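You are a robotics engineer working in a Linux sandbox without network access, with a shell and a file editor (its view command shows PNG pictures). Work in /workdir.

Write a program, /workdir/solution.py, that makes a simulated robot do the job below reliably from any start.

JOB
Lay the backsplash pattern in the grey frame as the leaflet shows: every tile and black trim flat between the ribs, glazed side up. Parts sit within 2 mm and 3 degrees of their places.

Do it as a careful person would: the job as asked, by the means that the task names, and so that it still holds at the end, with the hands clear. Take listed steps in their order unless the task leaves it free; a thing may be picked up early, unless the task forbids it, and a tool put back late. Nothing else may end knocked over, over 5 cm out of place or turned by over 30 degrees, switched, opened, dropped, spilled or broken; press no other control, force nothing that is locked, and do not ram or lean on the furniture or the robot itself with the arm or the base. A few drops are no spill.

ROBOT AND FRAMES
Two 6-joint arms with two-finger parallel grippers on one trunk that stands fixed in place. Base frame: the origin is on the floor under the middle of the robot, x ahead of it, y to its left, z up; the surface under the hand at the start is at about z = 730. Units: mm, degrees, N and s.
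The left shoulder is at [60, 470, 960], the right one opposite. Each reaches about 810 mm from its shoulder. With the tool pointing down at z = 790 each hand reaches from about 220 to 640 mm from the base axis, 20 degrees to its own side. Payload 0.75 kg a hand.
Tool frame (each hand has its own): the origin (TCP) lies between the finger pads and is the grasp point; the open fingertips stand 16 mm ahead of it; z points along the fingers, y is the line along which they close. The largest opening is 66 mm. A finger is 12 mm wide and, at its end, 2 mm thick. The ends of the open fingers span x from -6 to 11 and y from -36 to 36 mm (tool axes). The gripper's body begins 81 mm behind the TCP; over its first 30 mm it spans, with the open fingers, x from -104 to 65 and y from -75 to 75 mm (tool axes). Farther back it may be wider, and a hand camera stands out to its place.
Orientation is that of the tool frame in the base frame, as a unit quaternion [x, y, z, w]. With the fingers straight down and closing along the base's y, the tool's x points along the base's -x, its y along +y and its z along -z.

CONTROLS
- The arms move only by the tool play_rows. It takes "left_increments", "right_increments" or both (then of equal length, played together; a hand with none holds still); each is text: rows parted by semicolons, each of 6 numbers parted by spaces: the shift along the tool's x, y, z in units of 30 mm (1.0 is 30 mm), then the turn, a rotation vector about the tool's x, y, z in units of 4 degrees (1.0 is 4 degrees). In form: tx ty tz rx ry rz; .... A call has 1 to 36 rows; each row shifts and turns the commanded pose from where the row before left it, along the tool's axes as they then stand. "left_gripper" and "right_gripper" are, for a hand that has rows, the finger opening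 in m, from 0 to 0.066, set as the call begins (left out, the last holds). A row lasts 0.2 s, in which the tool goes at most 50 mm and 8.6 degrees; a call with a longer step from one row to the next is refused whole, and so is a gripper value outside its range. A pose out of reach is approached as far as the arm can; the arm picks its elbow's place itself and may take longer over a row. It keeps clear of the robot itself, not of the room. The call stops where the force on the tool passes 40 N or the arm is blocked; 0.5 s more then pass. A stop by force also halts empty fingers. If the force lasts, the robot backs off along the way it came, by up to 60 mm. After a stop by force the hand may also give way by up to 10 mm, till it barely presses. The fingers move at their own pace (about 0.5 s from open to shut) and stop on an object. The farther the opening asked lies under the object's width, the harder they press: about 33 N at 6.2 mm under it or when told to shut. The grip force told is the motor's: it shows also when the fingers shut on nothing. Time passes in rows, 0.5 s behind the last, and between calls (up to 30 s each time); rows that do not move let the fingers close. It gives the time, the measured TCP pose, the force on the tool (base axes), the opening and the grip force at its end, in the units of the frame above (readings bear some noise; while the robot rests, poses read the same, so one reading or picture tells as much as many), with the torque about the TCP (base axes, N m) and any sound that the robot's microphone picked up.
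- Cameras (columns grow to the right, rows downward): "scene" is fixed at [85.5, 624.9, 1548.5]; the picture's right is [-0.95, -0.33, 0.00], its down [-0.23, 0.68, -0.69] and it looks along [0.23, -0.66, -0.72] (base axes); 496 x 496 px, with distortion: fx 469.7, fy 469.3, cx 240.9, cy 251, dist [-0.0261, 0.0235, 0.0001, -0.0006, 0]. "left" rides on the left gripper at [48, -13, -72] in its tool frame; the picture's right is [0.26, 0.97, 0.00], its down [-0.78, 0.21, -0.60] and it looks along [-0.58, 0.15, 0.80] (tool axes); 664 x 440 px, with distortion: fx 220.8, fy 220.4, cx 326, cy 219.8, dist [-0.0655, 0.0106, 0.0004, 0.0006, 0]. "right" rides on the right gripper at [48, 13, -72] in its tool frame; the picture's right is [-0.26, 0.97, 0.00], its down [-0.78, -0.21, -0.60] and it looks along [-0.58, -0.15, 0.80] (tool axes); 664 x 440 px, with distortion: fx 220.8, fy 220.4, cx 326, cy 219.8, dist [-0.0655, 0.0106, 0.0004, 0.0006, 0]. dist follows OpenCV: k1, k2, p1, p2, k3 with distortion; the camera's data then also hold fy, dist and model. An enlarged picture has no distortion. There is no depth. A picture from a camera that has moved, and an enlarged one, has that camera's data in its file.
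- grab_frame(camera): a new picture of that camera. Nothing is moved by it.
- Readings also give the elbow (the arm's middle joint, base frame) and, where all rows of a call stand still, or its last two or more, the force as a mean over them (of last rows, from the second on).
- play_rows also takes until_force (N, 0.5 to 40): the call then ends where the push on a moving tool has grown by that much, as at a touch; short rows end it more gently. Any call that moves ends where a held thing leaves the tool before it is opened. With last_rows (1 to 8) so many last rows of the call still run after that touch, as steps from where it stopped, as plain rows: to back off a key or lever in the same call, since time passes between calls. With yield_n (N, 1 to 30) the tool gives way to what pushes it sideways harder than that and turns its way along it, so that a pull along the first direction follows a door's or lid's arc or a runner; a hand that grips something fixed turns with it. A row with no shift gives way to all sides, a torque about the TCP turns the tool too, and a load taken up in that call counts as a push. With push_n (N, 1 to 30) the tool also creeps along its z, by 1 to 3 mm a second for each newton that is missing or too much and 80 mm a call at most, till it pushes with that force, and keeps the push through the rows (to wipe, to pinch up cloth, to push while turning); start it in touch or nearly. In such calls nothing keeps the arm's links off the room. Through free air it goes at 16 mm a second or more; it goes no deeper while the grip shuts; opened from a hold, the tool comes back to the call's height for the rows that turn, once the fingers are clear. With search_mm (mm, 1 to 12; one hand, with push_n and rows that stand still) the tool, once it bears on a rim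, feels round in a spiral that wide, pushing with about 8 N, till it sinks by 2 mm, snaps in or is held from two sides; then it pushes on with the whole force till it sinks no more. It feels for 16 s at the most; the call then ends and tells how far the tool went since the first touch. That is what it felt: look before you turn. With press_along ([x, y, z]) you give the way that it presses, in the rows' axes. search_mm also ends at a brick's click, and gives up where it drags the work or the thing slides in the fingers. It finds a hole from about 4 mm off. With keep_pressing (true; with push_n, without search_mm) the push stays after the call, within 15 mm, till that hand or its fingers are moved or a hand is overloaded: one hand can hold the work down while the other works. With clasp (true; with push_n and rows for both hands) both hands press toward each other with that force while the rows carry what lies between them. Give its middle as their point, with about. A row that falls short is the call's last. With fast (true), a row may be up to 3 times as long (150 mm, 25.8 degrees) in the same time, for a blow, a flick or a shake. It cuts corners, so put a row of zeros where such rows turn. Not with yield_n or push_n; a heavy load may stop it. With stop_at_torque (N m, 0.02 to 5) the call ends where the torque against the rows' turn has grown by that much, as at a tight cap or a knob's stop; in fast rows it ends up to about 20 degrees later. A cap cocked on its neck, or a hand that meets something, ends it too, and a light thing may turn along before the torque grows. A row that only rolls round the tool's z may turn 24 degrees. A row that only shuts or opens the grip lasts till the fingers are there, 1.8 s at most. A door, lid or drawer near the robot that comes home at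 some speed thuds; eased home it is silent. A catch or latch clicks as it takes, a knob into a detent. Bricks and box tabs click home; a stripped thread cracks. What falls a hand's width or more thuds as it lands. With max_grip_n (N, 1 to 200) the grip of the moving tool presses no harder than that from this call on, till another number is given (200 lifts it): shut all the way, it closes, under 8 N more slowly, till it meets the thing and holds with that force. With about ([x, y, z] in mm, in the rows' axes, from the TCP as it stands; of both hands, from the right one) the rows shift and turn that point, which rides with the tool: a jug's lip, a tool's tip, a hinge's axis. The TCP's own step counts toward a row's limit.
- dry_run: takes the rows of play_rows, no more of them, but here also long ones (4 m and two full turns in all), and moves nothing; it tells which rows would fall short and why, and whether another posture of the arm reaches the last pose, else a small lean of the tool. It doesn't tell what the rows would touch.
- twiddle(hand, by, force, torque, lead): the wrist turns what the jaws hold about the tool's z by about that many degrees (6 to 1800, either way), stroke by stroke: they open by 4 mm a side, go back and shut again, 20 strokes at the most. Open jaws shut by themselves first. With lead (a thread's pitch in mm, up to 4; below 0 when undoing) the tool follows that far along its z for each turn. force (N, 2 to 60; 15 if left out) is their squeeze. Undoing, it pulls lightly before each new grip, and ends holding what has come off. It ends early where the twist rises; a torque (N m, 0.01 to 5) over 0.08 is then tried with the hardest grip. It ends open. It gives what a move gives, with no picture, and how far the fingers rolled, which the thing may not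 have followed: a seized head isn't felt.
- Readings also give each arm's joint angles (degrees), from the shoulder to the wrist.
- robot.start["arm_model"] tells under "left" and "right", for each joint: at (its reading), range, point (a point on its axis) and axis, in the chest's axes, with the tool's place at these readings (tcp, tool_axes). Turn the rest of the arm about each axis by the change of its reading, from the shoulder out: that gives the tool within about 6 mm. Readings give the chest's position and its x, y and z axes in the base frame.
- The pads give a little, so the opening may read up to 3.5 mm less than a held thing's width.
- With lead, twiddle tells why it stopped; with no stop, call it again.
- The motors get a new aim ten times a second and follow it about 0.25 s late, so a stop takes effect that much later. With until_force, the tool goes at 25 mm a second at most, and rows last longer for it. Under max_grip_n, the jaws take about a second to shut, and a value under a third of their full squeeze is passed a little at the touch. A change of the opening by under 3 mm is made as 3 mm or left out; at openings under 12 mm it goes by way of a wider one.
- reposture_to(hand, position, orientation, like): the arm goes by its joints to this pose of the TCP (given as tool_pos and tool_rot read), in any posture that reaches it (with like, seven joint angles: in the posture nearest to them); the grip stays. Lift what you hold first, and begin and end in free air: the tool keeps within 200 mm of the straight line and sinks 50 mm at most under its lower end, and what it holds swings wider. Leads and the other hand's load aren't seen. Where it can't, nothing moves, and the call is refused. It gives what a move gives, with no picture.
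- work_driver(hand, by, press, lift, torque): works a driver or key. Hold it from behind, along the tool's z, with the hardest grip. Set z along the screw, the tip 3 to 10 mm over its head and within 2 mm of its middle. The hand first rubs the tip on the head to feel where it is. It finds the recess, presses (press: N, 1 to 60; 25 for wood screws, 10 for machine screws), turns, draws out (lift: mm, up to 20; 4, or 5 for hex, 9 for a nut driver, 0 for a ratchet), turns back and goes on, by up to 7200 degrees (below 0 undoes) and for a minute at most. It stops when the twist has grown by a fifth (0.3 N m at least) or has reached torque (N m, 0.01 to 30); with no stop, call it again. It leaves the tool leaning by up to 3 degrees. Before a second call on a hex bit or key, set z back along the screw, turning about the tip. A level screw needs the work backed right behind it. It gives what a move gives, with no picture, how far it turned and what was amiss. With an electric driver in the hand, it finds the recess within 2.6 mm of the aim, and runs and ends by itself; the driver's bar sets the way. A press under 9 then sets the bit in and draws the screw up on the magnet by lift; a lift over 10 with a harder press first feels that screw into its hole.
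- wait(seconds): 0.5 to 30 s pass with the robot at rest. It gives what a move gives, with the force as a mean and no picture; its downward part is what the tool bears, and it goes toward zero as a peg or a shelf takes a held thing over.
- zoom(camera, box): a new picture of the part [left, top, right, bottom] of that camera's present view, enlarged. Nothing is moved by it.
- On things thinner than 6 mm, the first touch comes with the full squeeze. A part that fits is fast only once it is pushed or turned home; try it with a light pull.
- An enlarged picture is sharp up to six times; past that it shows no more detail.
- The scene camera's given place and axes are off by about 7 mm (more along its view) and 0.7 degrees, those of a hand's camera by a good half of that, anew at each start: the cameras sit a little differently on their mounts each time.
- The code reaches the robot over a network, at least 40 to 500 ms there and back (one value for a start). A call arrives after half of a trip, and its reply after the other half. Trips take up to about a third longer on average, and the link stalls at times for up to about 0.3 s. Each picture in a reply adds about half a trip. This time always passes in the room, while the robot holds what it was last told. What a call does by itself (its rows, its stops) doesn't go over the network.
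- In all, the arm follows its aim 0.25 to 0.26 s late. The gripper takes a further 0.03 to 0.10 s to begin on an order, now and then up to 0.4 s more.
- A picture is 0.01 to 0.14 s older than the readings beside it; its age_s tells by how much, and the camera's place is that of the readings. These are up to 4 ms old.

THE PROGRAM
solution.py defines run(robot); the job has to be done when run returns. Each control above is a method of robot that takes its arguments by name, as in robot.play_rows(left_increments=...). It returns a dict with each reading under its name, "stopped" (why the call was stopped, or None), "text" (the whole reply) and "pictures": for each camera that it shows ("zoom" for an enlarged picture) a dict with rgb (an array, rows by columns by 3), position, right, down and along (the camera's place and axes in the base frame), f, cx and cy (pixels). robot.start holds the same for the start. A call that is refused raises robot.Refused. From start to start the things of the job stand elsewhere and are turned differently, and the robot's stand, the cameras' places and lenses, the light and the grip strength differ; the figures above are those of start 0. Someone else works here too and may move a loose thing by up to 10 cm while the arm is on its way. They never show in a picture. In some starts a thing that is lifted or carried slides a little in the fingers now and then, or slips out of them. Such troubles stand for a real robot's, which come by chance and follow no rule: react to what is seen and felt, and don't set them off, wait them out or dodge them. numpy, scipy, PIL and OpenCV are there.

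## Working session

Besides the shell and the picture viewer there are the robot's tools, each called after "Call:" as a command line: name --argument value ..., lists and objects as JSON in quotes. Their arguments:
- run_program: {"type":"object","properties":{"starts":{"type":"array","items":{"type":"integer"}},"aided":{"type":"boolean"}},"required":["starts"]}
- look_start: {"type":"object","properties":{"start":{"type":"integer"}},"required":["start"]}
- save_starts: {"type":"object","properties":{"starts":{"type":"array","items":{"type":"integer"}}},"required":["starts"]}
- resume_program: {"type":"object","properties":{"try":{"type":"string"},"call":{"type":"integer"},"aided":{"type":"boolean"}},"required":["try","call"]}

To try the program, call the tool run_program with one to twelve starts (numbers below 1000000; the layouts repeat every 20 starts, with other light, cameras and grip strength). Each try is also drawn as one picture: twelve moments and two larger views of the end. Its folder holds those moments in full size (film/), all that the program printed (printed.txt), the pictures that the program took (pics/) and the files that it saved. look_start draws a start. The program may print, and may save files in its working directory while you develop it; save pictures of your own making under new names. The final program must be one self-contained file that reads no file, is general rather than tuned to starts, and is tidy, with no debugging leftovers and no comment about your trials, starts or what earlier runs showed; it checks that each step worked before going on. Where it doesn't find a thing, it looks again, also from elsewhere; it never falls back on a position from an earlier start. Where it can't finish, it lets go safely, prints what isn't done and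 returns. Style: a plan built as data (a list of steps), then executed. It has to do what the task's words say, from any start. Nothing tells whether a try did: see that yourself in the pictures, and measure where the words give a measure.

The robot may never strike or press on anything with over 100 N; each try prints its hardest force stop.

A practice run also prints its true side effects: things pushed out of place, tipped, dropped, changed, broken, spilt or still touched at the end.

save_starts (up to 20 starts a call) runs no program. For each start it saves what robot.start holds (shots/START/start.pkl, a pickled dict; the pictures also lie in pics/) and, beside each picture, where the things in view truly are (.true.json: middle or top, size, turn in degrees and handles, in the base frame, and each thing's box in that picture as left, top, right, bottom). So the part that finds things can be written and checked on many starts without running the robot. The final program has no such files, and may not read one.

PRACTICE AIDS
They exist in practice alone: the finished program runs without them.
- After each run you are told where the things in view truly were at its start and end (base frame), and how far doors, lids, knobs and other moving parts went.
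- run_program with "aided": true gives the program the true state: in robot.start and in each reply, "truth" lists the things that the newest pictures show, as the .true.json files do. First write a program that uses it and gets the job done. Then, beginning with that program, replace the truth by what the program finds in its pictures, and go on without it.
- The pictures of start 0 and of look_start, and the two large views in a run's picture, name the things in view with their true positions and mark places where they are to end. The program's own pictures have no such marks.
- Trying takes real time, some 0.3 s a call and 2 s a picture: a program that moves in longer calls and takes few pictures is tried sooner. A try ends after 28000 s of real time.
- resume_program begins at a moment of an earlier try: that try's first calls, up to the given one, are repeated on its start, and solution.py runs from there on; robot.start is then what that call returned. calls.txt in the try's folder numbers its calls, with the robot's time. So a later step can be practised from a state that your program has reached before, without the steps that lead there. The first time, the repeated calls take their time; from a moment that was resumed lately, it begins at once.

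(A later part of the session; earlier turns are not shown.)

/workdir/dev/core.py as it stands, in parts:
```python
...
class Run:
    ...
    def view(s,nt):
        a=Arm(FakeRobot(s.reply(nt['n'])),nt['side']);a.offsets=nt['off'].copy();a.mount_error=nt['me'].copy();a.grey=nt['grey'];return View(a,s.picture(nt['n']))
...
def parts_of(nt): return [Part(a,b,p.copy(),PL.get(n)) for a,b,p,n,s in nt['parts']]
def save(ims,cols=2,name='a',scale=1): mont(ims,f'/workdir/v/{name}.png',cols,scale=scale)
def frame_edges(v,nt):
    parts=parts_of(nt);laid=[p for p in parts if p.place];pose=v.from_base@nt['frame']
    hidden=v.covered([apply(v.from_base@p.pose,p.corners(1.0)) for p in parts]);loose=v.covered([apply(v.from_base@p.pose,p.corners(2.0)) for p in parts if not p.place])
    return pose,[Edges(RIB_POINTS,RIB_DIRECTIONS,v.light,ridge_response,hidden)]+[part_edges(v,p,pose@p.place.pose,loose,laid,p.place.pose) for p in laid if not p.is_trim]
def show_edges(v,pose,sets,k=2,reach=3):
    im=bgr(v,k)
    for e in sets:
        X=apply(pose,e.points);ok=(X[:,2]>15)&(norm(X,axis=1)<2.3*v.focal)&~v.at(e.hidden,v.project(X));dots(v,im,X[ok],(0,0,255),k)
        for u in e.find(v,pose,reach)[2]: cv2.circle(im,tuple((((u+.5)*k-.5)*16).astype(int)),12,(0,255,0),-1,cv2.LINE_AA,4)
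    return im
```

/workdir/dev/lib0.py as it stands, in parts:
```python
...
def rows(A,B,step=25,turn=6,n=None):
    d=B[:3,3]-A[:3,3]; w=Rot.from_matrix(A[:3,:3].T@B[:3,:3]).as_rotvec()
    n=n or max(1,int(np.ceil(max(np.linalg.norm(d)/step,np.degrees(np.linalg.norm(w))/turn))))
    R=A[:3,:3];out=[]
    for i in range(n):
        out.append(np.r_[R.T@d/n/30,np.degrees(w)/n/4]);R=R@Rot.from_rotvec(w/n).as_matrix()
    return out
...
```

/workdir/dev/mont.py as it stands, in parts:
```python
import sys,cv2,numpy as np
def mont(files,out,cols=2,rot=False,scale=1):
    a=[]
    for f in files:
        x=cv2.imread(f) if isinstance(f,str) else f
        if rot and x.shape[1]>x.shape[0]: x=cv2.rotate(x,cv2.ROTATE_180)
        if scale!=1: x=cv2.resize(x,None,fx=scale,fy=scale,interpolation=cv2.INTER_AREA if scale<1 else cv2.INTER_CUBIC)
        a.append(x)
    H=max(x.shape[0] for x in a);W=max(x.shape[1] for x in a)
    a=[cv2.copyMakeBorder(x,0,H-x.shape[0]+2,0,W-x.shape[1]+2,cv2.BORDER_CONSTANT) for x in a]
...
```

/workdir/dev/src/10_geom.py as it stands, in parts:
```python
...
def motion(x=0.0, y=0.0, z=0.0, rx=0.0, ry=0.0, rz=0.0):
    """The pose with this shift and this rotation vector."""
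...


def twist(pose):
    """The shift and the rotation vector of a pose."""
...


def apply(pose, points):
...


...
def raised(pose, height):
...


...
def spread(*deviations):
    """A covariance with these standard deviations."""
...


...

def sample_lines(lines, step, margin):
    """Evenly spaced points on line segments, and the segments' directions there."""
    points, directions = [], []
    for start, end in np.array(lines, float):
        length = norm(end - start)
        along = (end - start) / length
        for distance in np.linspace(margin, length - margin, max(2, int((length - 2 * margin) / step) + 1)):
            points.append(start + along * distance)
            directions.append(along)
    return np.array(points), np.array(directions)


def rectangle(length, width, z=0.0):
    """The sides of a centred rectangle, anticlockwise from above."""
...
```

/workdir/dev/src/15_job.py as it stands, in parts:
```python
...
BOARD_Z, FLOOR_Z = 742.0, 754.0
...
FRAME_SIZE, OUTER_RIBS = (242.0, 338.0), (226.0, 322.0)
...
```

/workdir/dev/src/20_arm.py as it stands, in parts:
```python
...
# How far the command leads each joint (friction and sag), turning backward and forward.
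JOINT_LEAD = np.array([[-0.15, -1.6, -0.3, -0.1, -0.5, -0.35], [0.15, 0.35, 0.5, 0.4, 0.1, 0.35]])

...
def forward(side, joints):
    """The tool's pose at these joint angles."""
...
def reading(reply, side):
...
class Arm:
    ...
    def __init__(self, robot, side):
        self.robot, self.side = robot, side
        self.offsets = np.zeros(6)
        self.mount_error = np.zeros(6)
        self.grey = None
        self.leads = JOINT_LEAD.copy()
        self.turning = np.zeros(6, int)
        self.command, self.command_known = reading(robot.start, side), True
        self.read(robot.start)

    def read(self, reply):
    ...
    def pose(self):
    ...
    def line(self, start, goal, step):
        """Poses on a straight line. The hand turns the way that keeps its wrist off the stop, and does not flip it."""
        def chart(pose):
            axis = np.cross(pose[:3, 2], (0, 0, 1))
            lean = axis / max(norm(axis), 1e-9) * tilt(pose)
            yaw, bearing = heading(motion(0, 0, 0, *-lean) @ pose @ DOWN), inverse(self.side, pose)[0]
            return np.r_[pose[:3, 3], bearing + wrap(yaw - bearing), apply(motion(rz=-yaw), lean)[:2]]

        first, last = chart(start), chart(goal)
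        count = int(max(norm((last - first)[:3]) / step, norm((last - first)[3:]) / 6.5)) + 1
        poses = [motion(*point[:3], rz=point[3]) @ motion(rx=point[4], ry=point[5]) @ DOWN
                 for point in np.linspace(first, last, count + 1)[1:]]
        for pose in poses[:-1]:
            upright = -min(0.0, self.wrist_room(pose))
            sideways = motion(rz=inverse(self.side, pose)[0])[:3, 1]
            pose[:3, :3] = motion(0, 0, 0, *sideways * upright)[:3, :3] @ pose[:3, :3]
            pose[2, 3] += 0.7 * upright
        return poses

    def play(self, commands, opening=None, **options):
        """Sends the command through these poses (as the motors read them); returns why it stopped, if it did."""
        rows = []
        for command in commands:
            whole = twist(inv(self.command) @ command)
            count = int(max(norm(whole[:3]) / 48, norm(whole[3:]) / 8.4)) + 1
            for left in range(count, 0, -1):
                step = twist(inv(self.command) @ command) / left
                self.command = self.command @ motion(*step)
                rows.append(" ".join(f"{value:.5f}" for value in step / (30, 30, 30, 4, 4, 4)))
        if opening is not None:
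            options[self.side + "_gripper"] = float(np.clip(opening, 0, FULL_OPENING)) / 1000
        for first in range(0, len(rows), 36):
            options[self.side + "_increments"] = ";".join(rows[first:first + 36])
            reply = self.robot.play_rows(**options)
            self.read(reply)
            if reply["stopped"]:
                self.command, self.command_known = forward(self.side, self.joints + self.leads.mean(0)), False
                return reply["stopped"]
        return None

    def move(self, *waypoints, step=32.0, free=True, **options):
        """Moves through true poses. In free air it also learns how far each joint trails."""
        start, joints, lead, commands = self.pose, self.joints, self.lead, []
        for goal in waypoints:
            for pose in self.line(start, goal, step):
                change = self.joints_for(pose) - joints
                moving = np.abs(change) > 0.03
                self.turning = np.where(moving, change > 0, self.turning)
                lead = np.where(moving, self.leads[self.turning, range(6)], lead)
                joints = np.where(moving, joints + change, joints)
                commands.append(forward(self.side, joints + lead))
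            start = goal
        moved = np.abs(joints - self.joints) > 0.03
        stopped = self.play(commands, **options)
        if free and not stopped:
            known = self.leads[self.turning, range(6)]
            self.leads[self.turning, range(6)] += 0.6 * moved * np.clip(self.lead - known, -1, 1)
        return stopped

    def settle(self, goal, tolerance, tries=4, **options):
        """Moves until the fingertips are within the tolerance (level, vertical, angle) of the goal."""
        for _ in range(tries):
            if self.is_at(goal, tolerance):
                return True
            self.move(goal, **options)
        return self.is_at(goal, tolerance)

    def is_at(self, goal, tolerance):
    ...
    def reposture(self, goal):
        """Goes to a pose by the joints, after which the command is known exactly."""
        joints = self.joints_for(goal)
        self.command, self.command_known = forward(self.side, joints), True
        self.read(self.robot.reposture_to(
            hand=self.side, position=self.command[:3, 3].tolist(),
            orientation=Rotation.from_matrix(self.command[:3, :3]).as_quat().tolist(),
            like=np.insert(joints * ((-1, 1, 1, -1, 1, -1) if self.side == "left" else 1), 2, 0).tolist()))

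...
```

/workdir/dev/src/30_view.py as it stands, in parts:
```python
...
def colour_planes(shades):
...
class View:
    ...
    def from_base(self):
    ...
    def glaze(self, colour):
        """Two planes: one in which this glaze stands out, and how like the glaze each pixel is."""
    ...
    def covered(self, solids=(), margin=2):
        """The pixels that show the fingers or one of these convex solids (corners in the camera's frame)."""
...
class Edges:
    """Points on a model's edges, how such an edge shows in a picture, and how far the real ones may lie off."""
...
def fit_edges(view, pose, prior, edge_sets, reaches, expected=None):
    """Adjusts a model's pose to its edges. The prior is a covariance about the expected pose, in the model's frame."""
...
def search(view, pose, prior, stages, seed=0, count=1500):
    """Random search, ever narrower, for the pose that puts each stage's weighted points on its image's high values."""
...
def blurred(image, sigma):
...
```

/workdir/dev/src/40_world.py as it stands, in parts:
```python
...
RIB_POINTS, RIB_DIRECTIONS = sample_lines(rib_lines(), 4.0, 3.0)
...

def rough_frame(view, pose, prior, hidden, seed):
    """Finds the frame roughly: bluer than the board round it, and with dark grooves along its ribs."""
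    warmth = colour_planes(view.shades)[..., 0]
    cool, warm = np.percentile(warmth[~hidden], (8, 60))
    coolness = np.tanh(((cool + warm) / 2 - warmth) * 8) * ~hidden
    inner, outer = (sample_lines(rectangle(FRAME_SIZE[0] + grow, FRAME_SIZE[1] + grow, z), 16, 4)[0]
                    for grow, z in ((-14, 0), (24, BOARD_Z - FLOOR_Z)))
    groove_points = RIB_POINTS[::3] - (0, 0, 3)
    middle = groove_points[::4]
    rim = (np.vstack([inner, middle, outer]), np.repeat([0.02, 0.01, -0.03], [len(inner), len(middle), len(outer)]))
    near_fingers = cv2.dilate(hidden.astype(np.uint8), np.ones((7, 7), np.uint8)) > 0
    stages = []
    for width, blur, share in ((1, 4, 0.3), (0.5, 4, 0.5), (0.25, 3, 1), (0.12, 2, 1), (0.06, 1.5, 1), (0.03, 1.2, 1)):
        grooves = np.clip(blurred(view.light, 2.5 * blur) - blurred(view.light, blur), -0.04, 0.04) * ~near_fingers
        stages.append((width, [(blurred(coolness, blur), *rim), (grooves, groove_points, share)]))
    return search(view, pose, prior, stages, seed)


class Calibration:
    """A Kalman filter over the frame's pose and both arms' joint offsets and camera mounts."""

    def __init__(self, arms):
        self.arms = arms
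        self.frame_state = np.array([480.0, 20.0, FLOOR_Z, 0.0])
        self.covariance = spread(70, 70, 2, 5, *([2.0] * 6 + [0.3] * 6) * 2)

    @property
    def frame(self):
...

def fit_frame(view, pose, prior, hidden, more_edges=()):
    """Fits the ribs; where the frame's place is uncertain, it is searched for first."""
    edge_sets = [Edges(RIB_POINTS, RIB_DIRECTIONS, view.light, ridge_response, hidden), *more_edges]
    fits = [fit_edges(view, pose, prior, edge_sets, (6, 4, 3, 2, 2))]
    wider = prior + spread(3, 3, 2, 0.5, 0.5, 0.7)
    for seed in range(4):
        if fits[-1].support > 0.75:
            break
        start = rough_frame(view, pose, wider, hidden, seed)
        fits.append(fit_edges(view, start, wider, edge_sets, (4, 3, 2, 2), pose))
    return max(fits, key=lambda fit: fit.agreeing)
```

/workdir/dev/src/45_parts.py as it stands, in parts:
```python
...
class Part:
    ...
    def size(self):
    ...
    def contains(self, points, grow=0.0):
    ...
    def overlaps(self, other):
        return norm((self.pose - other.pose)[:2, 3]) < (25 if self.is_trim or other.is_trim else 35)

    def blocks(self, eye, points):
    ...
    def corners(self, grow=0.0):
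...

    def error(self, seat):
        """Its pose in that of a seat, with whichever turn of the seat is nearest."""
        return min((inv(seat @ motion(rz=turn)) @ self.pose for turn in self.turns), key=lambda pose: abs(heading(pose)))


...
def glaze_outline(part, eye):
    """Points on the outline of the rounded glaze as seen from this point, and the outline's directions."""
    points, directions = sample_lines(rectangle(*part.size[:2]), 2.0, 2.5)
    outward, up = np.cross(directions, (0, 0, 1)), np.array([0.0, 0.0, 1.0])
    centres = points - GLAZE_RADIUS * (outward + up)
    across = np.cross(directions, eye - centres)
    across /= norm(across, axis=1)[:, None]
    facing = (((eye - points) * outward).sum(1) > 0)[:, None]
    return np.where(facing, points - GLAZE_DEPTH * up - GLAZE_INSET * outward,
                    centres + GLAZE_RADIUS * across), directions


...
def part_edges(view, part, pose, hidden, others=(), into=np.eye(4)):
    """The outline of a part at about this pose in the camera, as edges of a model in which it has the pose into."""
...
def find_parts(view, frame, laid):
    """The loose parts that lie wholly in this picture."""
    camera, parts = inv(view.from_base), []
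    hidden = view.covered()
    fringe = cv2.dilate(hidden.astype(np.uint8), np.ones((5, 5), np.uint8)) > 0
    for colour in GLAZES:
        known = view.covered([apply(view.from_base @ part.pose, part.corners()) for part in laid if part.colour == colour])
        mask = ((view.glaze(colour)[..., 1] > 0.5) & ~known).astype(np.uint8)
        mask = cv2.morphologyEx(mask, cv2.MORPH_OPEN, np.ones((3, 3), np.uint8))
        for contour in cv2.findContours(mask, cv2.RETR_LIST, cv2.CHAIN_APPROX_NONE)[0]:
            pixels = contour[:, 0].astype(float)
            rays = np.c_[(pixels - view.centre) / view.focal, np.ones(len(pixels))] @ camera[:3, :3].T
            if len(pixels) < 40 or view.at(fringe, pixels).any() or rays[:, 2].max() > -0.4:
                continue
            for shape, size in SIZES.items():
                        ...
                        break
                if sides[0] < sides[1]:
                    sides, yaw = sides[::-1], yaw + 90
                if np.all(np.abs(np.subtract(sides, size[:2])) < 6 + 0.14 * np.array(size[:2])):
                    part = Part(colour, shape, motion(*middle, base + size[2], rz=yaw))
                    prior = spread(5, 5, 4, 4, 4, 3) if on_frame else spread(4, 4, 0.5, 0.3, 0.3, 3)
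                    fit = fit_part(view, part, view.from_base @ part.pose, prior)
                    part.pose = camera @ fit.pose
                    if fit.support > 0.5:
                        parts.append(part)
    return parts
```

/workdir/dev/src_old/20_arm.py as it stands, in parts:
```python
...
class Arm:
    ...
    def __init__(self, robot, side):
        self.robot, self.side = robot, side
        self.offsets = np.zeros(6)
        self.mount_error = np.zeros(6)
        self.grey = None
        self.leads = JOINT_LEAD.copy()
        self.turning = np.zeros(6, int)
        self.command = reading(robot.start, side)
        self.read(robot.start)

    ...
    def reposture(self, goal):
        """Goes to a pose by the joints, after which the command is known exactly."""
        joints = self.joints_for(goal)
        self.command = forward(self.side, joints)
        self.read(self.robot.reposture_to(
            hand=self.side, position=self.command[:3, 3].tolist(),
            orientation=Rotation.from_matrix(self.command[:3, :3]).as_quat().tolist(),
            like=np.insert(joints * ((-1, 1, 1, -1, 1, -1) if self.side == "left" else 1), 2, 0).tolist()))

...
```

View /workdir/v/a.png

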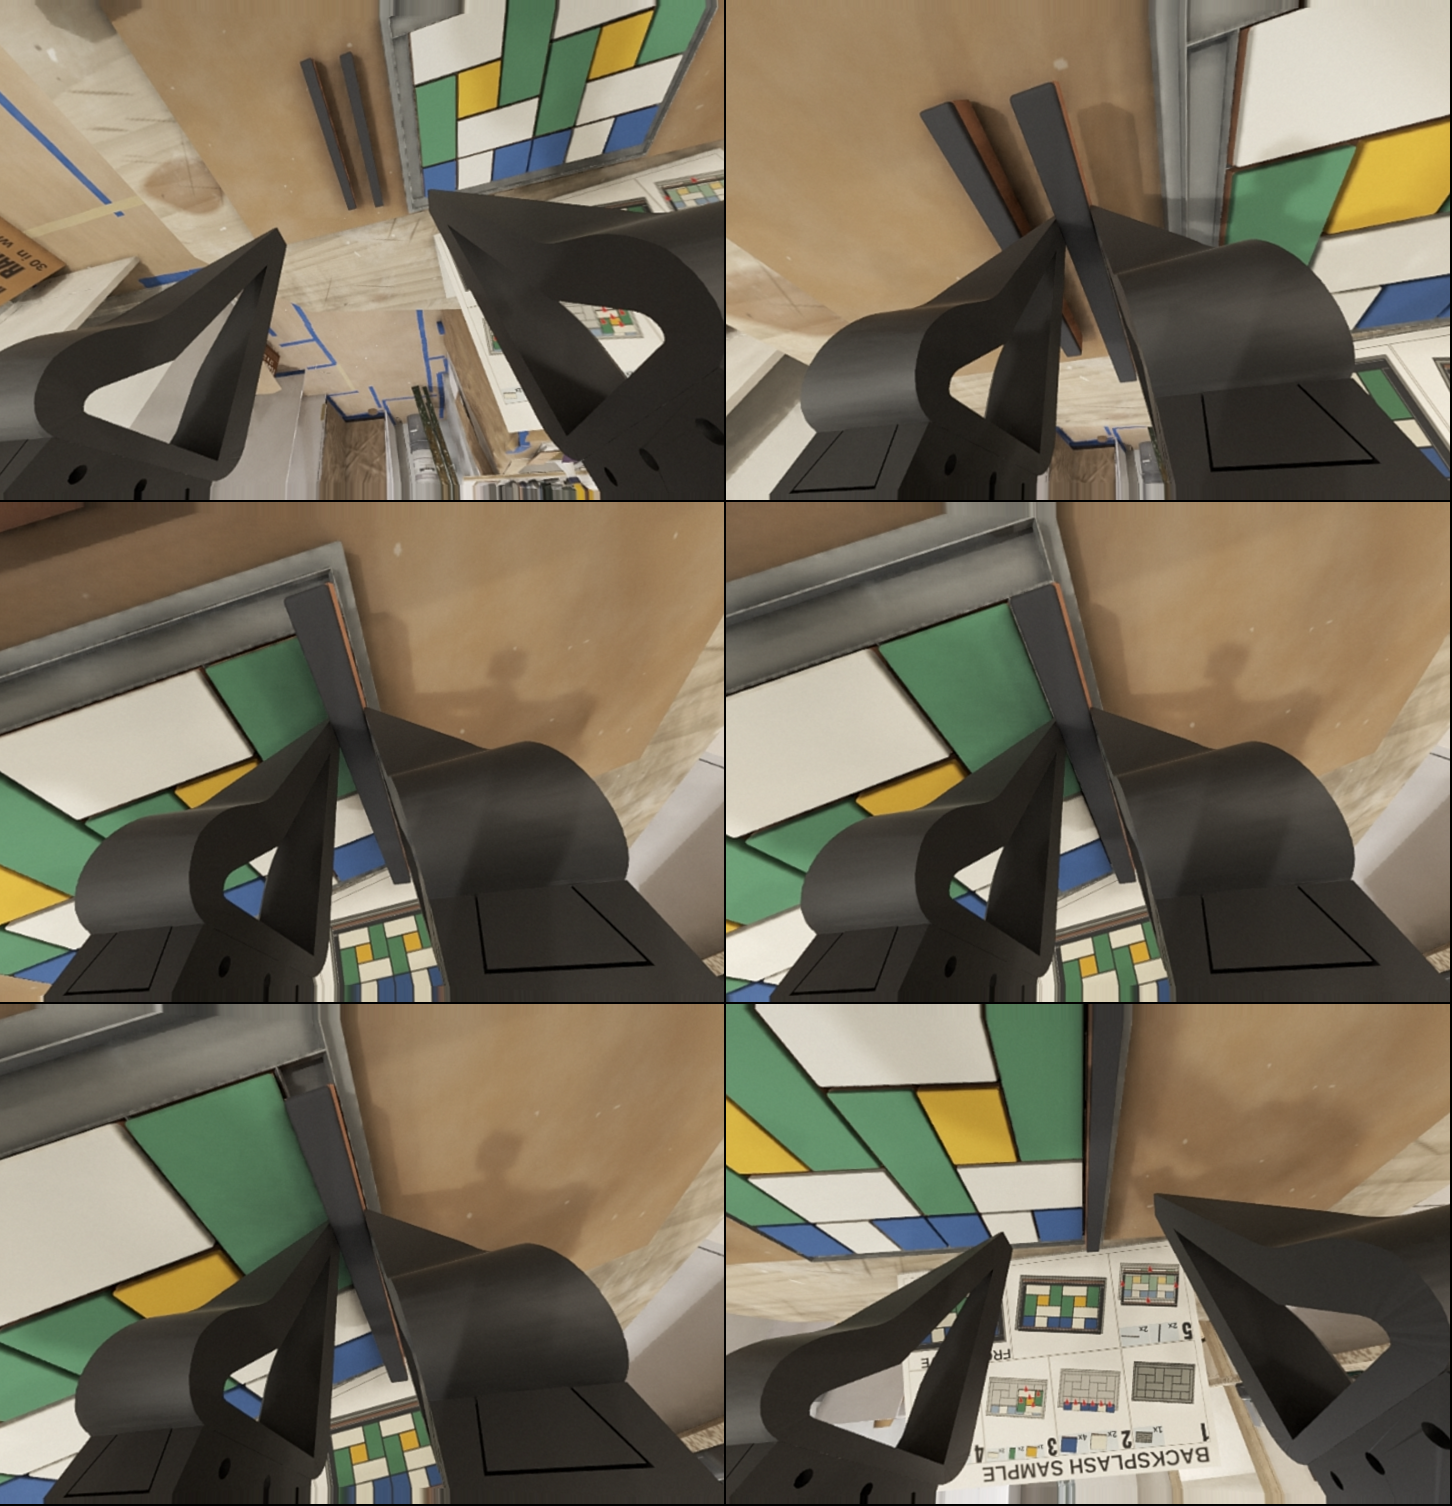

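```bash
cd /workdir; for s in 0 16; do echo start $s; awk '/checkpoint 17/{exit} {print}' runs/015_start$s/printed.txt | grep -E "held" | python3 -c "
import sys,re,numpy as np
for l in sys.stdin:
    v=np.array(re.search(r'\[(.*)\]',l).group(1).split(),float)
    if abs(v[:3]).max()>1.5 or abs(v[3:]).max()>2.5: print(l.strip())
"; grep -o "frame \[[^]]*\] [-0-9.]*" runs/015_start$s/printed.txt | uniq -c; done; grep -n -B8 -A6 "left the\|stopped" runs/015_start0/printed.txt | head -40 | cut -c1-160; awk '/checkpoint 17/{f=1} f' runs/015_start16/printed.txt | grep -v "found\|^   gap \[" | head -60 | cut -c1-170
```

```text
start 0
held 103 109 moved [ 2.45  0.17 -0.51  0.23  0.74  0.22] 44.0
held 72 111 moved [-0.63 -0.02  2.46 -0.46 -6.08 -0.74] 44.2
held 96 112 moved [ 0.17  0.13 -2.03  0.56  6.57  0.66] 44.2
     16 frame [405.0, -60.0] -90.0
start 16
held 59 60 moved [-2.16  0.07  1.14 -0.02  0.32 -0.62] 43.9
held 54 60 moved [ 1.77  0.03 -0.66  0.7   2.3   0.59] 43.9
     16 frame [455.0, 40.0] -90.0
417-   part 84 84 moved [-0.21  0.57  1.1  -0.12 -0.36 -0.32] 264.0
418-   SEAT yellow square tile at row 3, column 5 [0.23 0.72 1.22] [-0.11  0.61  1.03 -0.14 -0.35 -0.29] TRUE [0. 0. 0.] yaw 0 tilt 0 frame [405.0, -60.0] -90.0
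419-checkpoint 15 call 423
420-   STEP green long tile at row 2, column 6 left Grip(lean=0, offset=0, roll=0.0, room=14.0) call 423 None
421-   part 132 132 moved [ 2.44  1.98 -1.08 -0.    0.13 -0.01] 304.0
422-   part 132 132 moved [-0.22  0.18 -0.03  0.04  0.03  0.05] 434.0
423-   grasp miss [-1.44  1.32 -0.55 -0.11 -0.31 -0.08]
424-   held 112 112 moved [ 0.47  0.19 -0.41  0.02 -0.09 -0.05] 44.2
425:   [stopped] stopped in row 8 (left hand): the held thing left the tool; the commanded pose is now the measured one
426:green long tile at row 2, column 6: the left arm stopped on its way: stopped in row 8 (left hand): the held thing left the tool; the commanded pose is now t
427-      found green long [354.87 251.05 753.86   0.04   0.01 154.11]
428-      found white long [478.93 341.66 754.13   0.07  -0.02   2.05]
429-   survey missing {} 21
430-   STEP green long tile at row 2, column 6 left Grip(lean=0, offset=0, roll=0.0, room=14.0) call 439 None
431-   part 132 132 moved [ 0.04  1.25 -1.29 -0.06  0.16  0.01] 287.0
432-   part 132 132 moved [ 0.04  0.18 -0.29 -0.04  0.05 -0.03] 407.0
checkpoint 17 call 541
   STEP left trim right Grip(lean=0, offset=0, roll=0.0, room=14.0) call 541 None
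   part 191 196 moved [ 2.31  3.02 -0.31 -0.    0.07 -0.21] 49.0
   part 163 163 moved [ 0.44 -0.5  -2.39 -0.   -0.1   0.01] 4.0
   part 159 159 moved [ 0.15  0.24 -0.04  0.    0.06 -0.02] 7.0
   grasp miss [-0.79  0.72  0.75 -0.1  -0.09 -0.04]
   held 127 127 moved [ 1.34  0.28  0.68 -0.01  0.16 -0.11] 13.2
   held 127 128 moved [-0.1   0.    0.01 -0.01 -0.03  0.02] 13.2
   frame right 516 555 moved [ 0.11 -0.1  -0.75 -0.1   0.06 -0.03]
   STEP left trim left Grip(lean=0, offset=0, roll=0.0, room=14.0) call 558 (array([ 1, -1]), 12, np.float64(0.0))
   part 169 196 moved [-0.23 -0.84  0.75  0.    0.01 -0.1 ] 44.0
   part 142 167 moved [-0.33 -0.25 -0.59  0.01  0.14  0.06] 4.0
   part 138 165 moved [-0.18 -0.04 -1.47  0.    0.11 -0.02] 2.0
   grasp miss [ 0.96  1.94  0.54 -0.06 -0.29 -0.22]
   held 62 64 moved [ 0.   -0.28  0.71  0.05  0.8   0.04] 13.2
   held 64 64 moved [ 0.   -0.02 -0.21 -0.01 -0.48 -0.09] 13.2
   frame left 308 611 moved [ 1.21 -0.34 -0.2  -0.03  0.14  0.15]
left trim: the frame is no longer where it was seen
   survey missing {} 20
   STEP left trim left Grip(lean=0, offset=0, roll=0.0, room=14.0) call 577 (array([ 1, -1]), 12, np.float64(0.0))
   part 167 196 moved [-0.72  0.4   1.75 -0.    0.04 -0.18] 44.0
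   part 145 167 moved [-0.33 -0.29  0.86  0.01  0.14  0.01] 4.0
   part 150 165 moved [ 0.04 -0.21  0.36 -0.    0.06 -0.02] 5.0
   grasp miss [ 0.5   1.19 -0.58  0.15 -0.01 -0.05]
   held 66 68 moved [ 0.   -0.39 -0.81 -0.06 -0.47 -0.11] 13.2
   held 68 68 moved [-0.    0.   -0.06 -0.    0.14  0.04] 13.2
   frame left 248 556 moved [ 0.92 -0.23  0.24  0.05  0.13  0.08]
left trim: the frame is no longer where it was seen
   survey missing {} 20
   STEP left trim left Grip(lean=0, offset=0, roll=0.0, room=14.0) call 595 (array([ 1, -1]), 12, np.float64(0.0))
   part 126 154 moved [-1.87 -0.01  2.62 -0.   -0.04 -0.09] 43.0
   part 144 171 moved [-0.18 -0.54 -0.48  0.    0.12  0.03] 0.0
   part 145 165 moved [ 0.04 -0.23 -0.07 -0.01  0.03  0.01] 4.0
   grasp miss [ 0.39  0.38  1.25 -0.03  0.11 -0.11]
   held 64 66 moved [-0.   -0.32 -0.28 -0.02  0.29 -0.11] 13.2
   held 66 66 moved [ 0.   -0.01 -0.02 -0.   -0.03  0.01] 13.2
   frame left 275 570 moved [ 0.82 -0.17 -0.66  0.21  0.14  0.06]
left trim: the frame is no longer where it was seen
   survey missing {} 20
   STEP left trim left Grip(lean=0, offset=0, roll=0.0, room=14.0) call 617 (array([ 1, -1]), 12, np.float64(0.0))
   part 125 156 moved [-0.77  0.21  2.3  -0.01 -0.02  0.04] 42.0
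   part 143 173 moved [ 0.   -0.51  0.5   0.    0.07  0.02] 0.0
   part 150 169 moved [-0.2  -0.38 -1.29  0.    0.17  0.07] 4.0
   grasp miss [-0.81  1.12 -0.15 -0.19 -0.22 -0.01]
   held 65 67 moved [ 0.   -0.3  -0.01 -0.    0.44 -0.05] 13.2
   held 66 66 moved [-0.   -0.03  0.08  0.    0.06  0.01] 13.2
   frame left 244 558 moved [ 0.65 -0.43 -0.2   0.22  0.13 -0.04]
left trim: the frame is no longer where it was seen
   survey missing {} 20
   STEP left trim left Grip(lean=0, offset=0, roll=0.0, room=14.0) call 638 (array([ 1, -1]), 12, np.float64(0.0))
   part 104 129 moved [-0.94 -0.03  3.04 -0.   -0.05 -0.18] 39.0
   part 137 159 moved [-0.32 -0.17 -0.58  0.    0.13  0.06] 3.0
   part 145 167 moved [ 0.02 -0.1  -0.06 -0.01  0.05  0.01] 3.0
   grasp miss [ 1.34  0.61  0.48 -0.17  0.   -0.27]
   held 64 66 moved [-0.   -0.34 -0.63 -0.05 -0.46 -0.16] 13.2
   held 66 66 moved [-0.   -0.01 -0.01 -0.    0.06  0.03] 13.2
   frame left 241 560 moved [ 0.96 -0.32 -0.33  0.14  0.16  0.1 ]
left trim: the frame is no longer where it was seen
   survey missing {} 20
   STEP left trim left Grip(lean=0, offset=0, roll=0.0, room=14.0) call 656 (array([ 1, -1]), 12, np.float64(0.0))Traceback (most recent call last):
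  File "<string>", line 4, in <module>
    v=np.array(re.search(r'\[(.*)\]',l).group(1).split(),float)
ValueError: could not convert string to float: 'stopped'
```

```bash
cd /workdir/dev; rm -rf src_old; cp -r src src_old; python3 - <<'E'
import re
def sub(f,a,b,n=1):
    s=open(f).read(); assert s.count(a)>=1,(f,a); open(f,'w').write(s.replace(a,b,n))
f='src/10_geom.py'
sub(f,'def sample_lines(lines, step, margin):','def sample_lines(lines, step, margin, fewest=2):')
sub(f,'max(2, int(','max(fewest, int(')
f='src/20_arm.py'
sub(f,'JOINT_LEAD = np.array([[-0.15, -1.6, -0.3, -0.1, -0.5, -0.35], [0.15, 0.35, 0.5, 0.4, 0.1, 0.35]])','JOINT_LEAD = np.array([[-0.1, -2.1, -0.65, -0.12, -0.25, -0.05], [0.1, -0.4, -0.05, 0.0, 0.1, 0.2]])')
sub(f,'self.command, self.command_known = reading(robot.start, side), True','self.command = reading(robot.start, side)')
sub(f,'self.command, self.command_known = forward(self.side, self.joints + self.leads.mean(0)), False','self.command = reading(reply, self.side)')
sub(f,'self.command, self.command_known = forward(self.side, joints), True','self.command = forward(self.side, joints)')
sub(f,'''        moved = np.abs(joints - self.joints) > 0.03
        stopped = self.play(commands, **options)
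        if free and not stopped:
            known = self.leads[self.turning, range(6)]
            self.leads[self.turning, range(6)] += 0.6 * moved * np.clip(self.lead - known, -1, 1)
        return stopped
''','''        before = self.joints
        stopped = self.play(commands, **options)
        if free and not stopped:
            moved = np.abs(self.joints - before) > 0.3
            lesson = 0.14 * moved * np.clip(self.lead - self.leads[self.turning, range(6)], -1, 1)
            self.leads += lesson
            self.leads[self.turning, range(6)] += lesson
        return stopped
''')
sub(f,'''    def settle(self, goal, tolerance, tries=4, **options):
        """Moves until the fingertips are within the tolerance (level, vertical, angle) of the goal."""
        for _ in range(tries):
            if self.is_at(goal, tolerance):
                return True
            self.move(goal, **options)
        return self.is_at(goal, tolerance)
''','''    def settle(self, goal, tolerance, tries=6):
        """Comes down on the goal until the fingertips are within the tolerance (level, vertical, angle) of it."""
        for attempt in range(tries):
            if attempt:
                self.move(raised(goal, 8), step=6)
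            if self.move(goal, step=6) or self.is_at(goal, tolerance):
                return
''')
sub(f,'''        first, last = chart(start), chart(goal)
        count = int(max(norm((last - first)[:3]) / step, norm((last - first)[3:]) / 6.5)) + 1
''','''        begin, end = chart(start), chart(goal)
        count = int(max(norm((end - begin)[:3]) / step, norm((end - begin)[3:]) / 6.5)) + 1
''')
sub(f,'np.linspace(first, last, count + 1)','np.linspace(begin, end, count + 1)')
sub(f,'''        for first in range(0, len(rows), 36):
            options[self.side + "_increments"] = ";".join(rows[first:first + 36])''','''        for done in range(0, len(rows), 36):
            options[self.side + "_increments"] = ";".join(rows[done:done + 36])''')

# ---- frame fitting moves behind the parts, since laid tiles help to find the frame
f='src/40_world.py'
s=open(f).read()
a=s.index('def rough_frame');b=s.index('class Calibration');c=s.index('def fit_frame')
cal=s[b:c].rstrip()+'\n'
open(f,'w').write(s[:a].rstrip()+'\n\n')
cal=cal.replace('''        self.covariance = spread(70, 70, 2, 5, *([2.0] * 6 + [0.3] * 6) * 2)

''','''        self.doubt_all(70)

    def doubt_all(self, shift):
        self.covariance = spread(shift, shift, 2, 5, *([2.0] * 6 + [0.3] * 6) * 2)

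''')
open('src/47_frame.py','w').write('''
def frame_edges(view, pose, parts):
    """The ribs and the laid tiles' outlines, for the frame at about this pose in the camera."""
    laid = [replace(part, pose=inv(view.from_base) @ pose @ part.place.pose) for part in parts if part.place]
    loose = [part.solid(view) for part in parts if not part.place]
    hidden = view.covered(loose)
    return [Edges(RIB_POINTS, RIB_DIRECTIONS, view.light, ridge_response,
                  view.covered(loose + [part.solid(view, 1.0) for part in laid]), slop=0.15),
            *(replace(part_edges(view, part, pose @ part.place.pose, hidden, laid, part.place.pose), slop=0.5)
              for part in laid if not part.is_trim)]


def rough_frame(view, pose, prior, parts, seed):
    """Finds the frame roughly: bluer than the board round it, with dark grooves along its ribs, and by its tiles."""
    hidden = view.covered([part.solid(view) for part in parts if not part.place])
    laid = [replace(part, pose=part.place.pose) for part in parts if part.place]
    warmth = colour_planes(view.shades)[..., 0]
    cool, warm = np.percentile(warmth[~hidden], (8, 60))
    coolness = np.tanh(((cool + warm) / 2 - warmth) * 8) * ~hidden
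    inner, outer = (sample_lines(rectangle(FRAME_SIZE[0] + grow, FRAME_SIZE[1] + grow, z), 16, 4)[0]
                    for grow, z in ((-14, 0), (24, BOARD_Z - FLOOR_Z)))
    bare = RIB_POINTS[::3] - (0, 0, 3)
    for part in laid:
        bare = bare[~part.contains(bare, 3)]
    middle = bare[::4]
    rim = (np.vstack([inner, middle, outer]), np.repeat([0.02, 0.01, -0.03], [len(inner), len(middle), len(outer)]))
    faces = {}
    for part in laid:
        spots = sample_lines(rectangle(*part.size[:2] - 8), 30.0, 3.0)[0]
        faces[part.colour] = [*faces.get(part.colour, []), *apply(part.pose, spots)]
    near_fingers = cv2.dilate(hidden.astype(np.uint8), np.ones((7, 7), np.uint8)) > 0
    stages = []
    for width, blur, share in ((1, 4, 0.3), (0.5, 4, 0.5), (0.25, 3, 1), (0.12, 2, 1), (0.06, 1.5, 1), (0.03, 1.2, 1)):
        grooves = np.clip(blurred(view.light, 2.5 * blur) - blurred(view.light, blur), -0.04, 0.04) * ~near_fingers
        glazes = [(blurred(view.glaze(colour)[..., 1] * ~hidden, blur), np.array(spots), 0.06)
                  for colour, spots in faces.items()]
        stages.append((width, [(blurred(coolness, blur), *rim), (grooves, bare, share), *glazes]))
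    return search(view, pose, prior, stages, seed)


def fit_frame(view, pose, prior, parts):
    """The frame's pose in the camera. Where its edges do not match at once, it is searched for."""
    fits = [fit_edges(view, pose, prior, frame_edges(view, pose, parts), (6, 4, 3, 3, 3))]
    wider = prior + spread(3, 3, 2, 0.5, 0.5, 0.7)
    for seed in range(4):
        if fits[-1].support > 0.75:
            break
        start = rough_frame(view, pose, wider, parts, seed)
        fits.append(fit_edges(view, start, wider, frame_edges(view, start, parts), (4, 3, 3, 3), pose))
    return max(fits, key=lambda fit: fit.agreeing)


'''+cal+'\n')

f='src/45_parts.py'
sub(f,'''        return norm((self.pose - other.pose)[:2, 3]) < (25 if self.is_trim or other.is_trim else 35)
''','''        """Whether, seen from above, the middle of one lies on the other or close by."""
        return any(np.all(np.abs((inv(one.pose) @ two.pose)[:2, 3]) < one.size[:2] / 2 + 10)
                   for one, two in ((self, other), (other, self)))
''')
sub(f,'''    def error(self, seat):''','''    def solid(self, view, grow=2.0):
        """Its corners in the camera's frame."""
        return apply(view.from_base @ self.pose, self.corners(grow))

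    def error(self, seat):''')
sub(f,'sample_lines(rectangle(*part.size[:2]), 2.0, 2.5)','sample_lines(rectangle(*part.size[:2]), 3.0 if part.is_trim else 2.0, 2.5, 14)')
sub(f,'view.covered([apply(view.from_base @ part.pose, part.corners()) for part in laid if part.colour == colour])','view.covered([part.solid(view, 0.0) for part in laid if part.colour == colour])')
sub(f,'''                    if fit.support > 0.5:
''','''                    if fit.support > 0.8 and not any(other.colour == colour and other.overlaps(part) for other in laid):
''')
E
cat > q19.py <<'E'
from core import *
import collections
res=collections.defaultdict(list)
for st in (0,16):
  r=Run(15,st)
  ns=[n for n in r.notes if n['grey'] is not None and n['tag'] in('hover','landed','seated','laid','rest')]
  for nt in ns[::4]+ns[-12:]:
    v=r.view(nt);parts=parts_of(nt);pose=v.from_base@nt['frame']
    prior=spread(1,1,1,.2,.2,.2)
    t=time.time();f=fit_edges(v,pose,prior,frame_edges(v,pose,parts),(6,4,3,3,3));t=time.time()-t
    # wrong poses: one grid step off
    bad=[fit_edges(v,p,prior,frame_edges(v,p,parts),(6,4,3,3,3)).support for p in (pose@motion(48),pose@motion(0,48),pose@motion(-48),pose@motion(0,-48),pose@motion(12,15))]
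    print(st,nt['n'],nt['tag'],sum(1 for p in parts if p.place),f.agreeing,f.visible,round(f.support,2),twist(inv(pose)@f.pose),'bad',np.array(bad),round(t,2))
E
python3 - <<'E'
s=open('/workdir/dev/core.py').read()
a=s.index('def frame_edges(v,nt)');b=s.index('def show_edges')
open('/workdir/dev/core.py','w').write(s[:a]+s[b:])
E
python3 q19.py
```

```text
0 48 hover 0 100 145 0.69 [ 0.65  1.5   1.02 -0.02  0.02 -0.14] bad [0.3  0.63 0.4  0.42 0.2 ] 0.06
0 73 hover 1 154 246 0.63 [-0.09 -1.11 -0.75  0.13 -0.14  0.11] bad [0.38 0.36 0.26 0.36 0.09] 0.16
0 102 laid 1 218 332 0.66 [ 0.03 -0.49 -0.48  0.15 -0.1   0.04] bad [0.38 0.43 0.27 0.38 0.1 ] 0.17
0 138 seated 2 248 319 0.78 [-0.18 -0.04 -0.3   0.04 -0.04  0.03] bad [0.41 0.38 0.24 0.35 0.08] 0.2
0 164 seated 3 282 323 0.87 [ 0.03 -0.07 -0.01 -0.06  0.03 -0.06] bad [0.22 0.33 0.12 0.29 0.08] 0.2
0 191 seated 4 302 346 0.87 [ 0.06  0.05 -0.18 -0.06 -0.06 -0.02] bad [0.21 0.47 0.23 0.47 0.07] 0.28
0 217 seated 5 306 342 0.89 [-0.19  0.01 -0.29 -0.03 -0.1  -0.05] bad [0.28 0.43 0.21 0.43 0.11] 0.12
0 239 seated 6 320 351 0.91 [-0.16  0.19 -0.37 -0.06 -0.01 -0.01] bad [0.31 0.48 0.3  0.4  0.12] 0.11
0 263 seated 7 470 493 0.95 [ 0.04  0.    0.06  0.13 -0.15  0.09] bad [0.23 0.28 0.17 0.27 0.12] 0.34
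0 288 seated 8 309 342 0.9 [-0.06  0.25 -0.32  0.07  0.02 -0.1 ] bad [0.28 0.37 0.19 0.29 0.14] 0.13
0 309 seated 9 382 447 0.85 [-0.18 -0.17  0.1  -0.04 -0.1   0.04] bad [0.25 0.26 0.2  0.2  0.1 ] 0.23
0 331 seated 10 502 540 0.93 [ 0.06 -0.18 -0.15  0.1   0.09  0.08] bad [0.24 0.28 0.31 0.32 0.21] 0.29
0 354 landed 11 223 245 0.91 [ 0.21  0.01  0.36  0.09 -0.08  0.11] bad [0.2  0.46 0.32 0.26 0.12] 0.2
0 387 hover 12 638 650 0.98 [-0.78  0.83  0.    0.08  0.12  0.16] bad [0.29 0.28 0.24 0.41 0.1 ] 0.17
0 410 hover 13 639 656 0.97 [ 0.33 -0.19 -0.11 -0.12 -0.   -0.13] bad [0.25 0.25 0.2  0.23 0.06] 0.24
0 450 rest 14 642 675 0.95 [-0.37 -0.15 -0.27  0.09  0.01 -0.07] bad [0.27 0.17 0.25 0.22 0.18] 0.23
0 492 laid 14 592 620 0.95 [ 0.19 -0.22  0.41 -0.14 -0.09 -0.1 ] bad [0.28 0.21 0.17 0.16 0.06] 0.24
0 518 seated 15 286 377 0.76 [-0.23  0.02 -0.29  0.06  0.22  0.12] bad [0.17 0.1  0.2  0.2  0.11] 0.19
0 536 laid 15 391 404 0.97 [-0.3  -0.36  0.46  0.01 -0.07  0.08] bad [0.31 0.15 0.32 0.26 0.16] 0.39
0 607 hover 16 232 360 0.64 [ 1.41  0.55  0.65  0.02 -0.25 -0.19] bad [0.04 0.23 0.06 0.21 0.02] 0.5
0 694 hover 16 228 383 0.6 [ 0.33 -0.11 -0.31  0.05 -0.13 -0.05] bad [0.06 0.21 0.05 0.18 0.02] 0.51
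0 524 landed 15 272 364 0.75 [ 0.09 -0.18  0.11  0.09  0.12  0.14] bad [0.16 0.17 0.21 0.21 0.11] 0.43
0 528 seated 15 280 378 0.74 [ 0.27 -0.19 -0.1   0.06  0.09  0.09] bad [0.15 0.11 0.21 0.21 0.1 ] 0.26
0 533 seated 15 272 373 0.73 [ 0.12 -0.24  0.13  0.08  0.1   0.07] bad [0.15 0.12 0.19 0.21 0.1 ] 0.23
0 536 laid 15 391 404 0.97 [-0.3  -0.36  0.46  0.01 -0.07  0.08] bad [0.31 0.15 0.32 0.26 0.16] 0.2
0 553 hover 16 226 365 0.62 [ 1.66  0.62  0.38 -0.01 -0.28 -0.17] bad [0.04 0.23 0.06 0.21 0.02] 0.53
0 571 hover 16 230 369 0.62 [ 1.63  0.56  0.51  0.01 -0.25 -0.14] bad [0.06 0.23 0.06 0.2  0.02] 0.24
0 589 hover 16 229 367 0.62 [ 1.6   0.33  0.3   0.   -0.25 -0.24] bad [0.05 0.21 0.06 0.22 0.02] 0.19
0 607 hover 16 232 360 0.64 [ 1.41  0.55  0.65  0.02 -0.25 -0.19] bad [0.04 0.23 0.06 0.21 0.02] 0.19
0 613 landed 16 181 303 0.6 [ 0.64  0.52 -0.32 -0.07 -0.13 -0.03] bad [0.02 0.23 0.08 0.15 0.05] 0.48
0 629 landed 16 164 295 0.56 [ 0.85 -0.02 -0.26  0.02 -0.08 -0.05] bad [0.05 0.17 0.1  0.11 0.06] 0.5
0 636 seated 16 166 305 0.54 [ 0.71 -0.27 -0.33  0.06 -0.08 -0.09] bad [0.05 0.18 0.1  0.1  0.05] 0.19
0 694 hover 16 228 383 0.6 [ 0.33 -0.11 -0.31  0.05 -0.13 -0.05] bad [0.06 0.21 0.05 0.18 0.02] 0.37
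16 42 rest 0 342 437 0.78 [-0.2   0.64  0.69 -0.15 -0.06  0.15] bad [0.43 0.65 0.56 0.58 0.19] 0.08
16 85 seated 0 185 251 0.74 [ 0.14  0.02  0.13 -0.12  0.15 -0.06] bad [0.38 0.61 0.52 0.55 0.24] 0.07
16 136 landed 1 243 309 0.79 [ 0.06 -0.25 -0.15  0.09 -0.01 -0.  ] bad [0.38 0.61 0.31 0.62 0.29] 0.13
16 172 hover 2 227 290 0.78 [-0.41 -0.1  -0.53 -0.06 -0.12  0.07] bad [0.35 0.66 0.31 0.5  0.25] 0.09
16 196 hover 3 274 313 0.88 [ 1.43  1.9   1.37  0.48 -0.16  0.16] bad [0.3  0.3  0.29 0.29 0.03] 0.09
16 219 hover 4 367 380 0.97 [-1.23 -0.77 -4.47 -0.23  0.42 -0.09] bad [0.35 0.41 0.26 0.34 0.02] 0.23
16 242 hover 5 264 339 0.78 [-0.46 -0.12 -0.81 -0.08  0.15 -0.07] bad [0.22 0.32 0.17 0.37 0.06] 0.1
16 265 hover 6 371 406 0.91 [-0.06  0.56 -0.31 -0.04  0.14 -0.01] bad [0.35 0.49 0.33 0.39 0.14] 0.19
16 292 hover 7 494 515 0.96 [-0.07  0.21 -1.43  0.26 -0.32 -0.03] bad [0.24 0.33 0.19 0.32 0.15] 0.28
16 318 hover 8 275 317 0.87 [ 0.16 -0.12  0.17 -0.1   0.21 -0.15] bad [0.24 0.29 0.26 0.24 0.06] 0.24
16 343 hover 9 425 470 0.9 [ 0.59  0.4  -0.54 -0.11  0.03  0.06] bad [0.3  0.29 0.21 0.28 0.17] 0.39
16 367 hover 10 541 566 0.96 [-0.37 -0.42  0.33  0.03 -0.07 -0.06] bad [0.25 0.28 0.33 0.29 0.2 ] 0.21
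16 388 hover 11 281 310 0.91 [ 0.45 -0.64  0.14 -0.16 -0.16  0.04] bad [0.2  0.54 0.31 0.26 0.11] 0.16
16 402 laid 11 370 381 0.97 [-0.24 -0.02 -0.01 -0.06 -0.05 -0.01] bad [0.19 0.5  0.34 0.3  0.13] 0.26
16 430 laid 12 621 630 0.99 [-0.02  0.14  0.49 -0.02  0.02  0.  ] bad [0.22 0.26 0.17 0.32 0.37] 0.18
16 456 laid 13 835 837 1.0 [ 0.12 -0.16  0.02  0.03 -0.11  0.01] bad [0.26 0.23 0.2  0.21 0.08] 0.24
16 506 landed 14 297 394 0.75 [ 0.15  0.   -0.13 -0.1   0.2  -0.01] bad [0.29 0.08 0.13 0.15 0.07] 0.21
16 533 landed 15 373 408 0.91 [-0.4   0.67 -0.84  0.03  0.04 -0.16] bad [0.15 0.15 0.27 0.22 0.06] 0.48
16 571 hover 16 359 610 0.59 [ 1.24 -0.36 -0.36  0.    0.16  0.1 ] bad [0.11 0.13 0.1  0.15 0.02] 0.23
16 650 hover 16 300 562 0.53 [ 0.85 -0.37 -0.67  0.32  0.17 -0.07] bad [0.11 0.11 0.1  0.12 0.01] 0.32
16 527 hover 15 417 428 0.97 [-0.02  0.11  0.44 -0.01 -0.09 -0.14] bad [0.14 0.21 0.16 0.3  0.07] 0.56
16 533 landed 15 373 408 0.91 [-0.4   0.67 -0.84  0.03  0.04 -0.16] bad [0.15 0.15 0.27 0.22 0.06] 0.46
16 538 seated 15 354 393 0.9 [-0.15 -0.03  0.71 -0.09  0.06 -0.08] bad [0.15 0.11 0.25 0.24 0.07] 0.26
16 541 laid 15 468 480 0.97 [-0.11 -0.22  0.55 -0.05  0.03  0.01] bad [0.17 0.18 0.27 0.33 0.05] 0.36
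16 554 rest 16 535 555 0.96 [ 0.12 -0.09 -0.75 -0.09 -0.03 -0.03] bad [0.19 0.18 0.18 0.28 0.01] 0.55
16 571 hover 16 359 610 0.59 [ 1.24 -0.36 -0.36  0.    0.16  0.1 ] bad [0.11 0.13 0.1  0.15 0.02] 0.29
16 589 hover 16 302 563 0.54 [ 0.85 -0.28 -0.25  0.34  0.13 -0.05] bad [0.11 0.11 0.1  0.13 0.01] 0.31
16 611 hover 16 314 571 0.55 [ 0.86 -0.15 -0.61  0.13  0.19  0.03] bad [0.12 0.11 0.09 0.12 0.02] 0.3
16 632 hover 16 290 557 0.52 [ 0.75 -0.37 -0.19  0.21  0.08 -0.04] bad [0.1  0.1  0.08 0.13 0.02] 0.38
16 650 hover 16 300 562 0.53 [ 0.85 -0.37 -0.67  0.32  0.17 -0.07] bad [0.11 0.11 0.1  0.12 0.01] 0.55
16 671 hover 16 361 614 0.59 [ 0.95 -0.19 -0.85  0.07  0.18  0.09] bad [0.12 0.12 0.09 0.16 0.02] 0.52
16 693 hover 16 315 572 0.55 [ 1.05 -0.2  -0.33  0.14  0.16 -0.04] bad [0.12 0.11 0.09 0.13 0.02] 0.53
```

```bash
cd /workdir/dev; cat > q20.py <<'E'
from core import *
ims=[]
for st,n in ((0,607),(16,650)):
    r=Run(15,st);nt=[x for x in r.notes if x['n']==n][0];v=r.view(nt);parts=parts_of(nt);pose=v.from_base@nt['frame']
    f=fit_edges(v,pose,spread(1,1,1,.2,.2,.2),frame_edges(v,pose,parts),(6,4,3,3,3))
    ims.append(show_edges(v,f.pose,frame_edges(v,f.pose,parts),2))
    print([(p.place.name[:30] if p.place else None) for p in parts if not p.place], sum(1 for p in parts if p.place))
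save(ims,1)
E
python3 q20.py
```

```text
[None, None, None, None] 16
[None, None, None, None] 16
```

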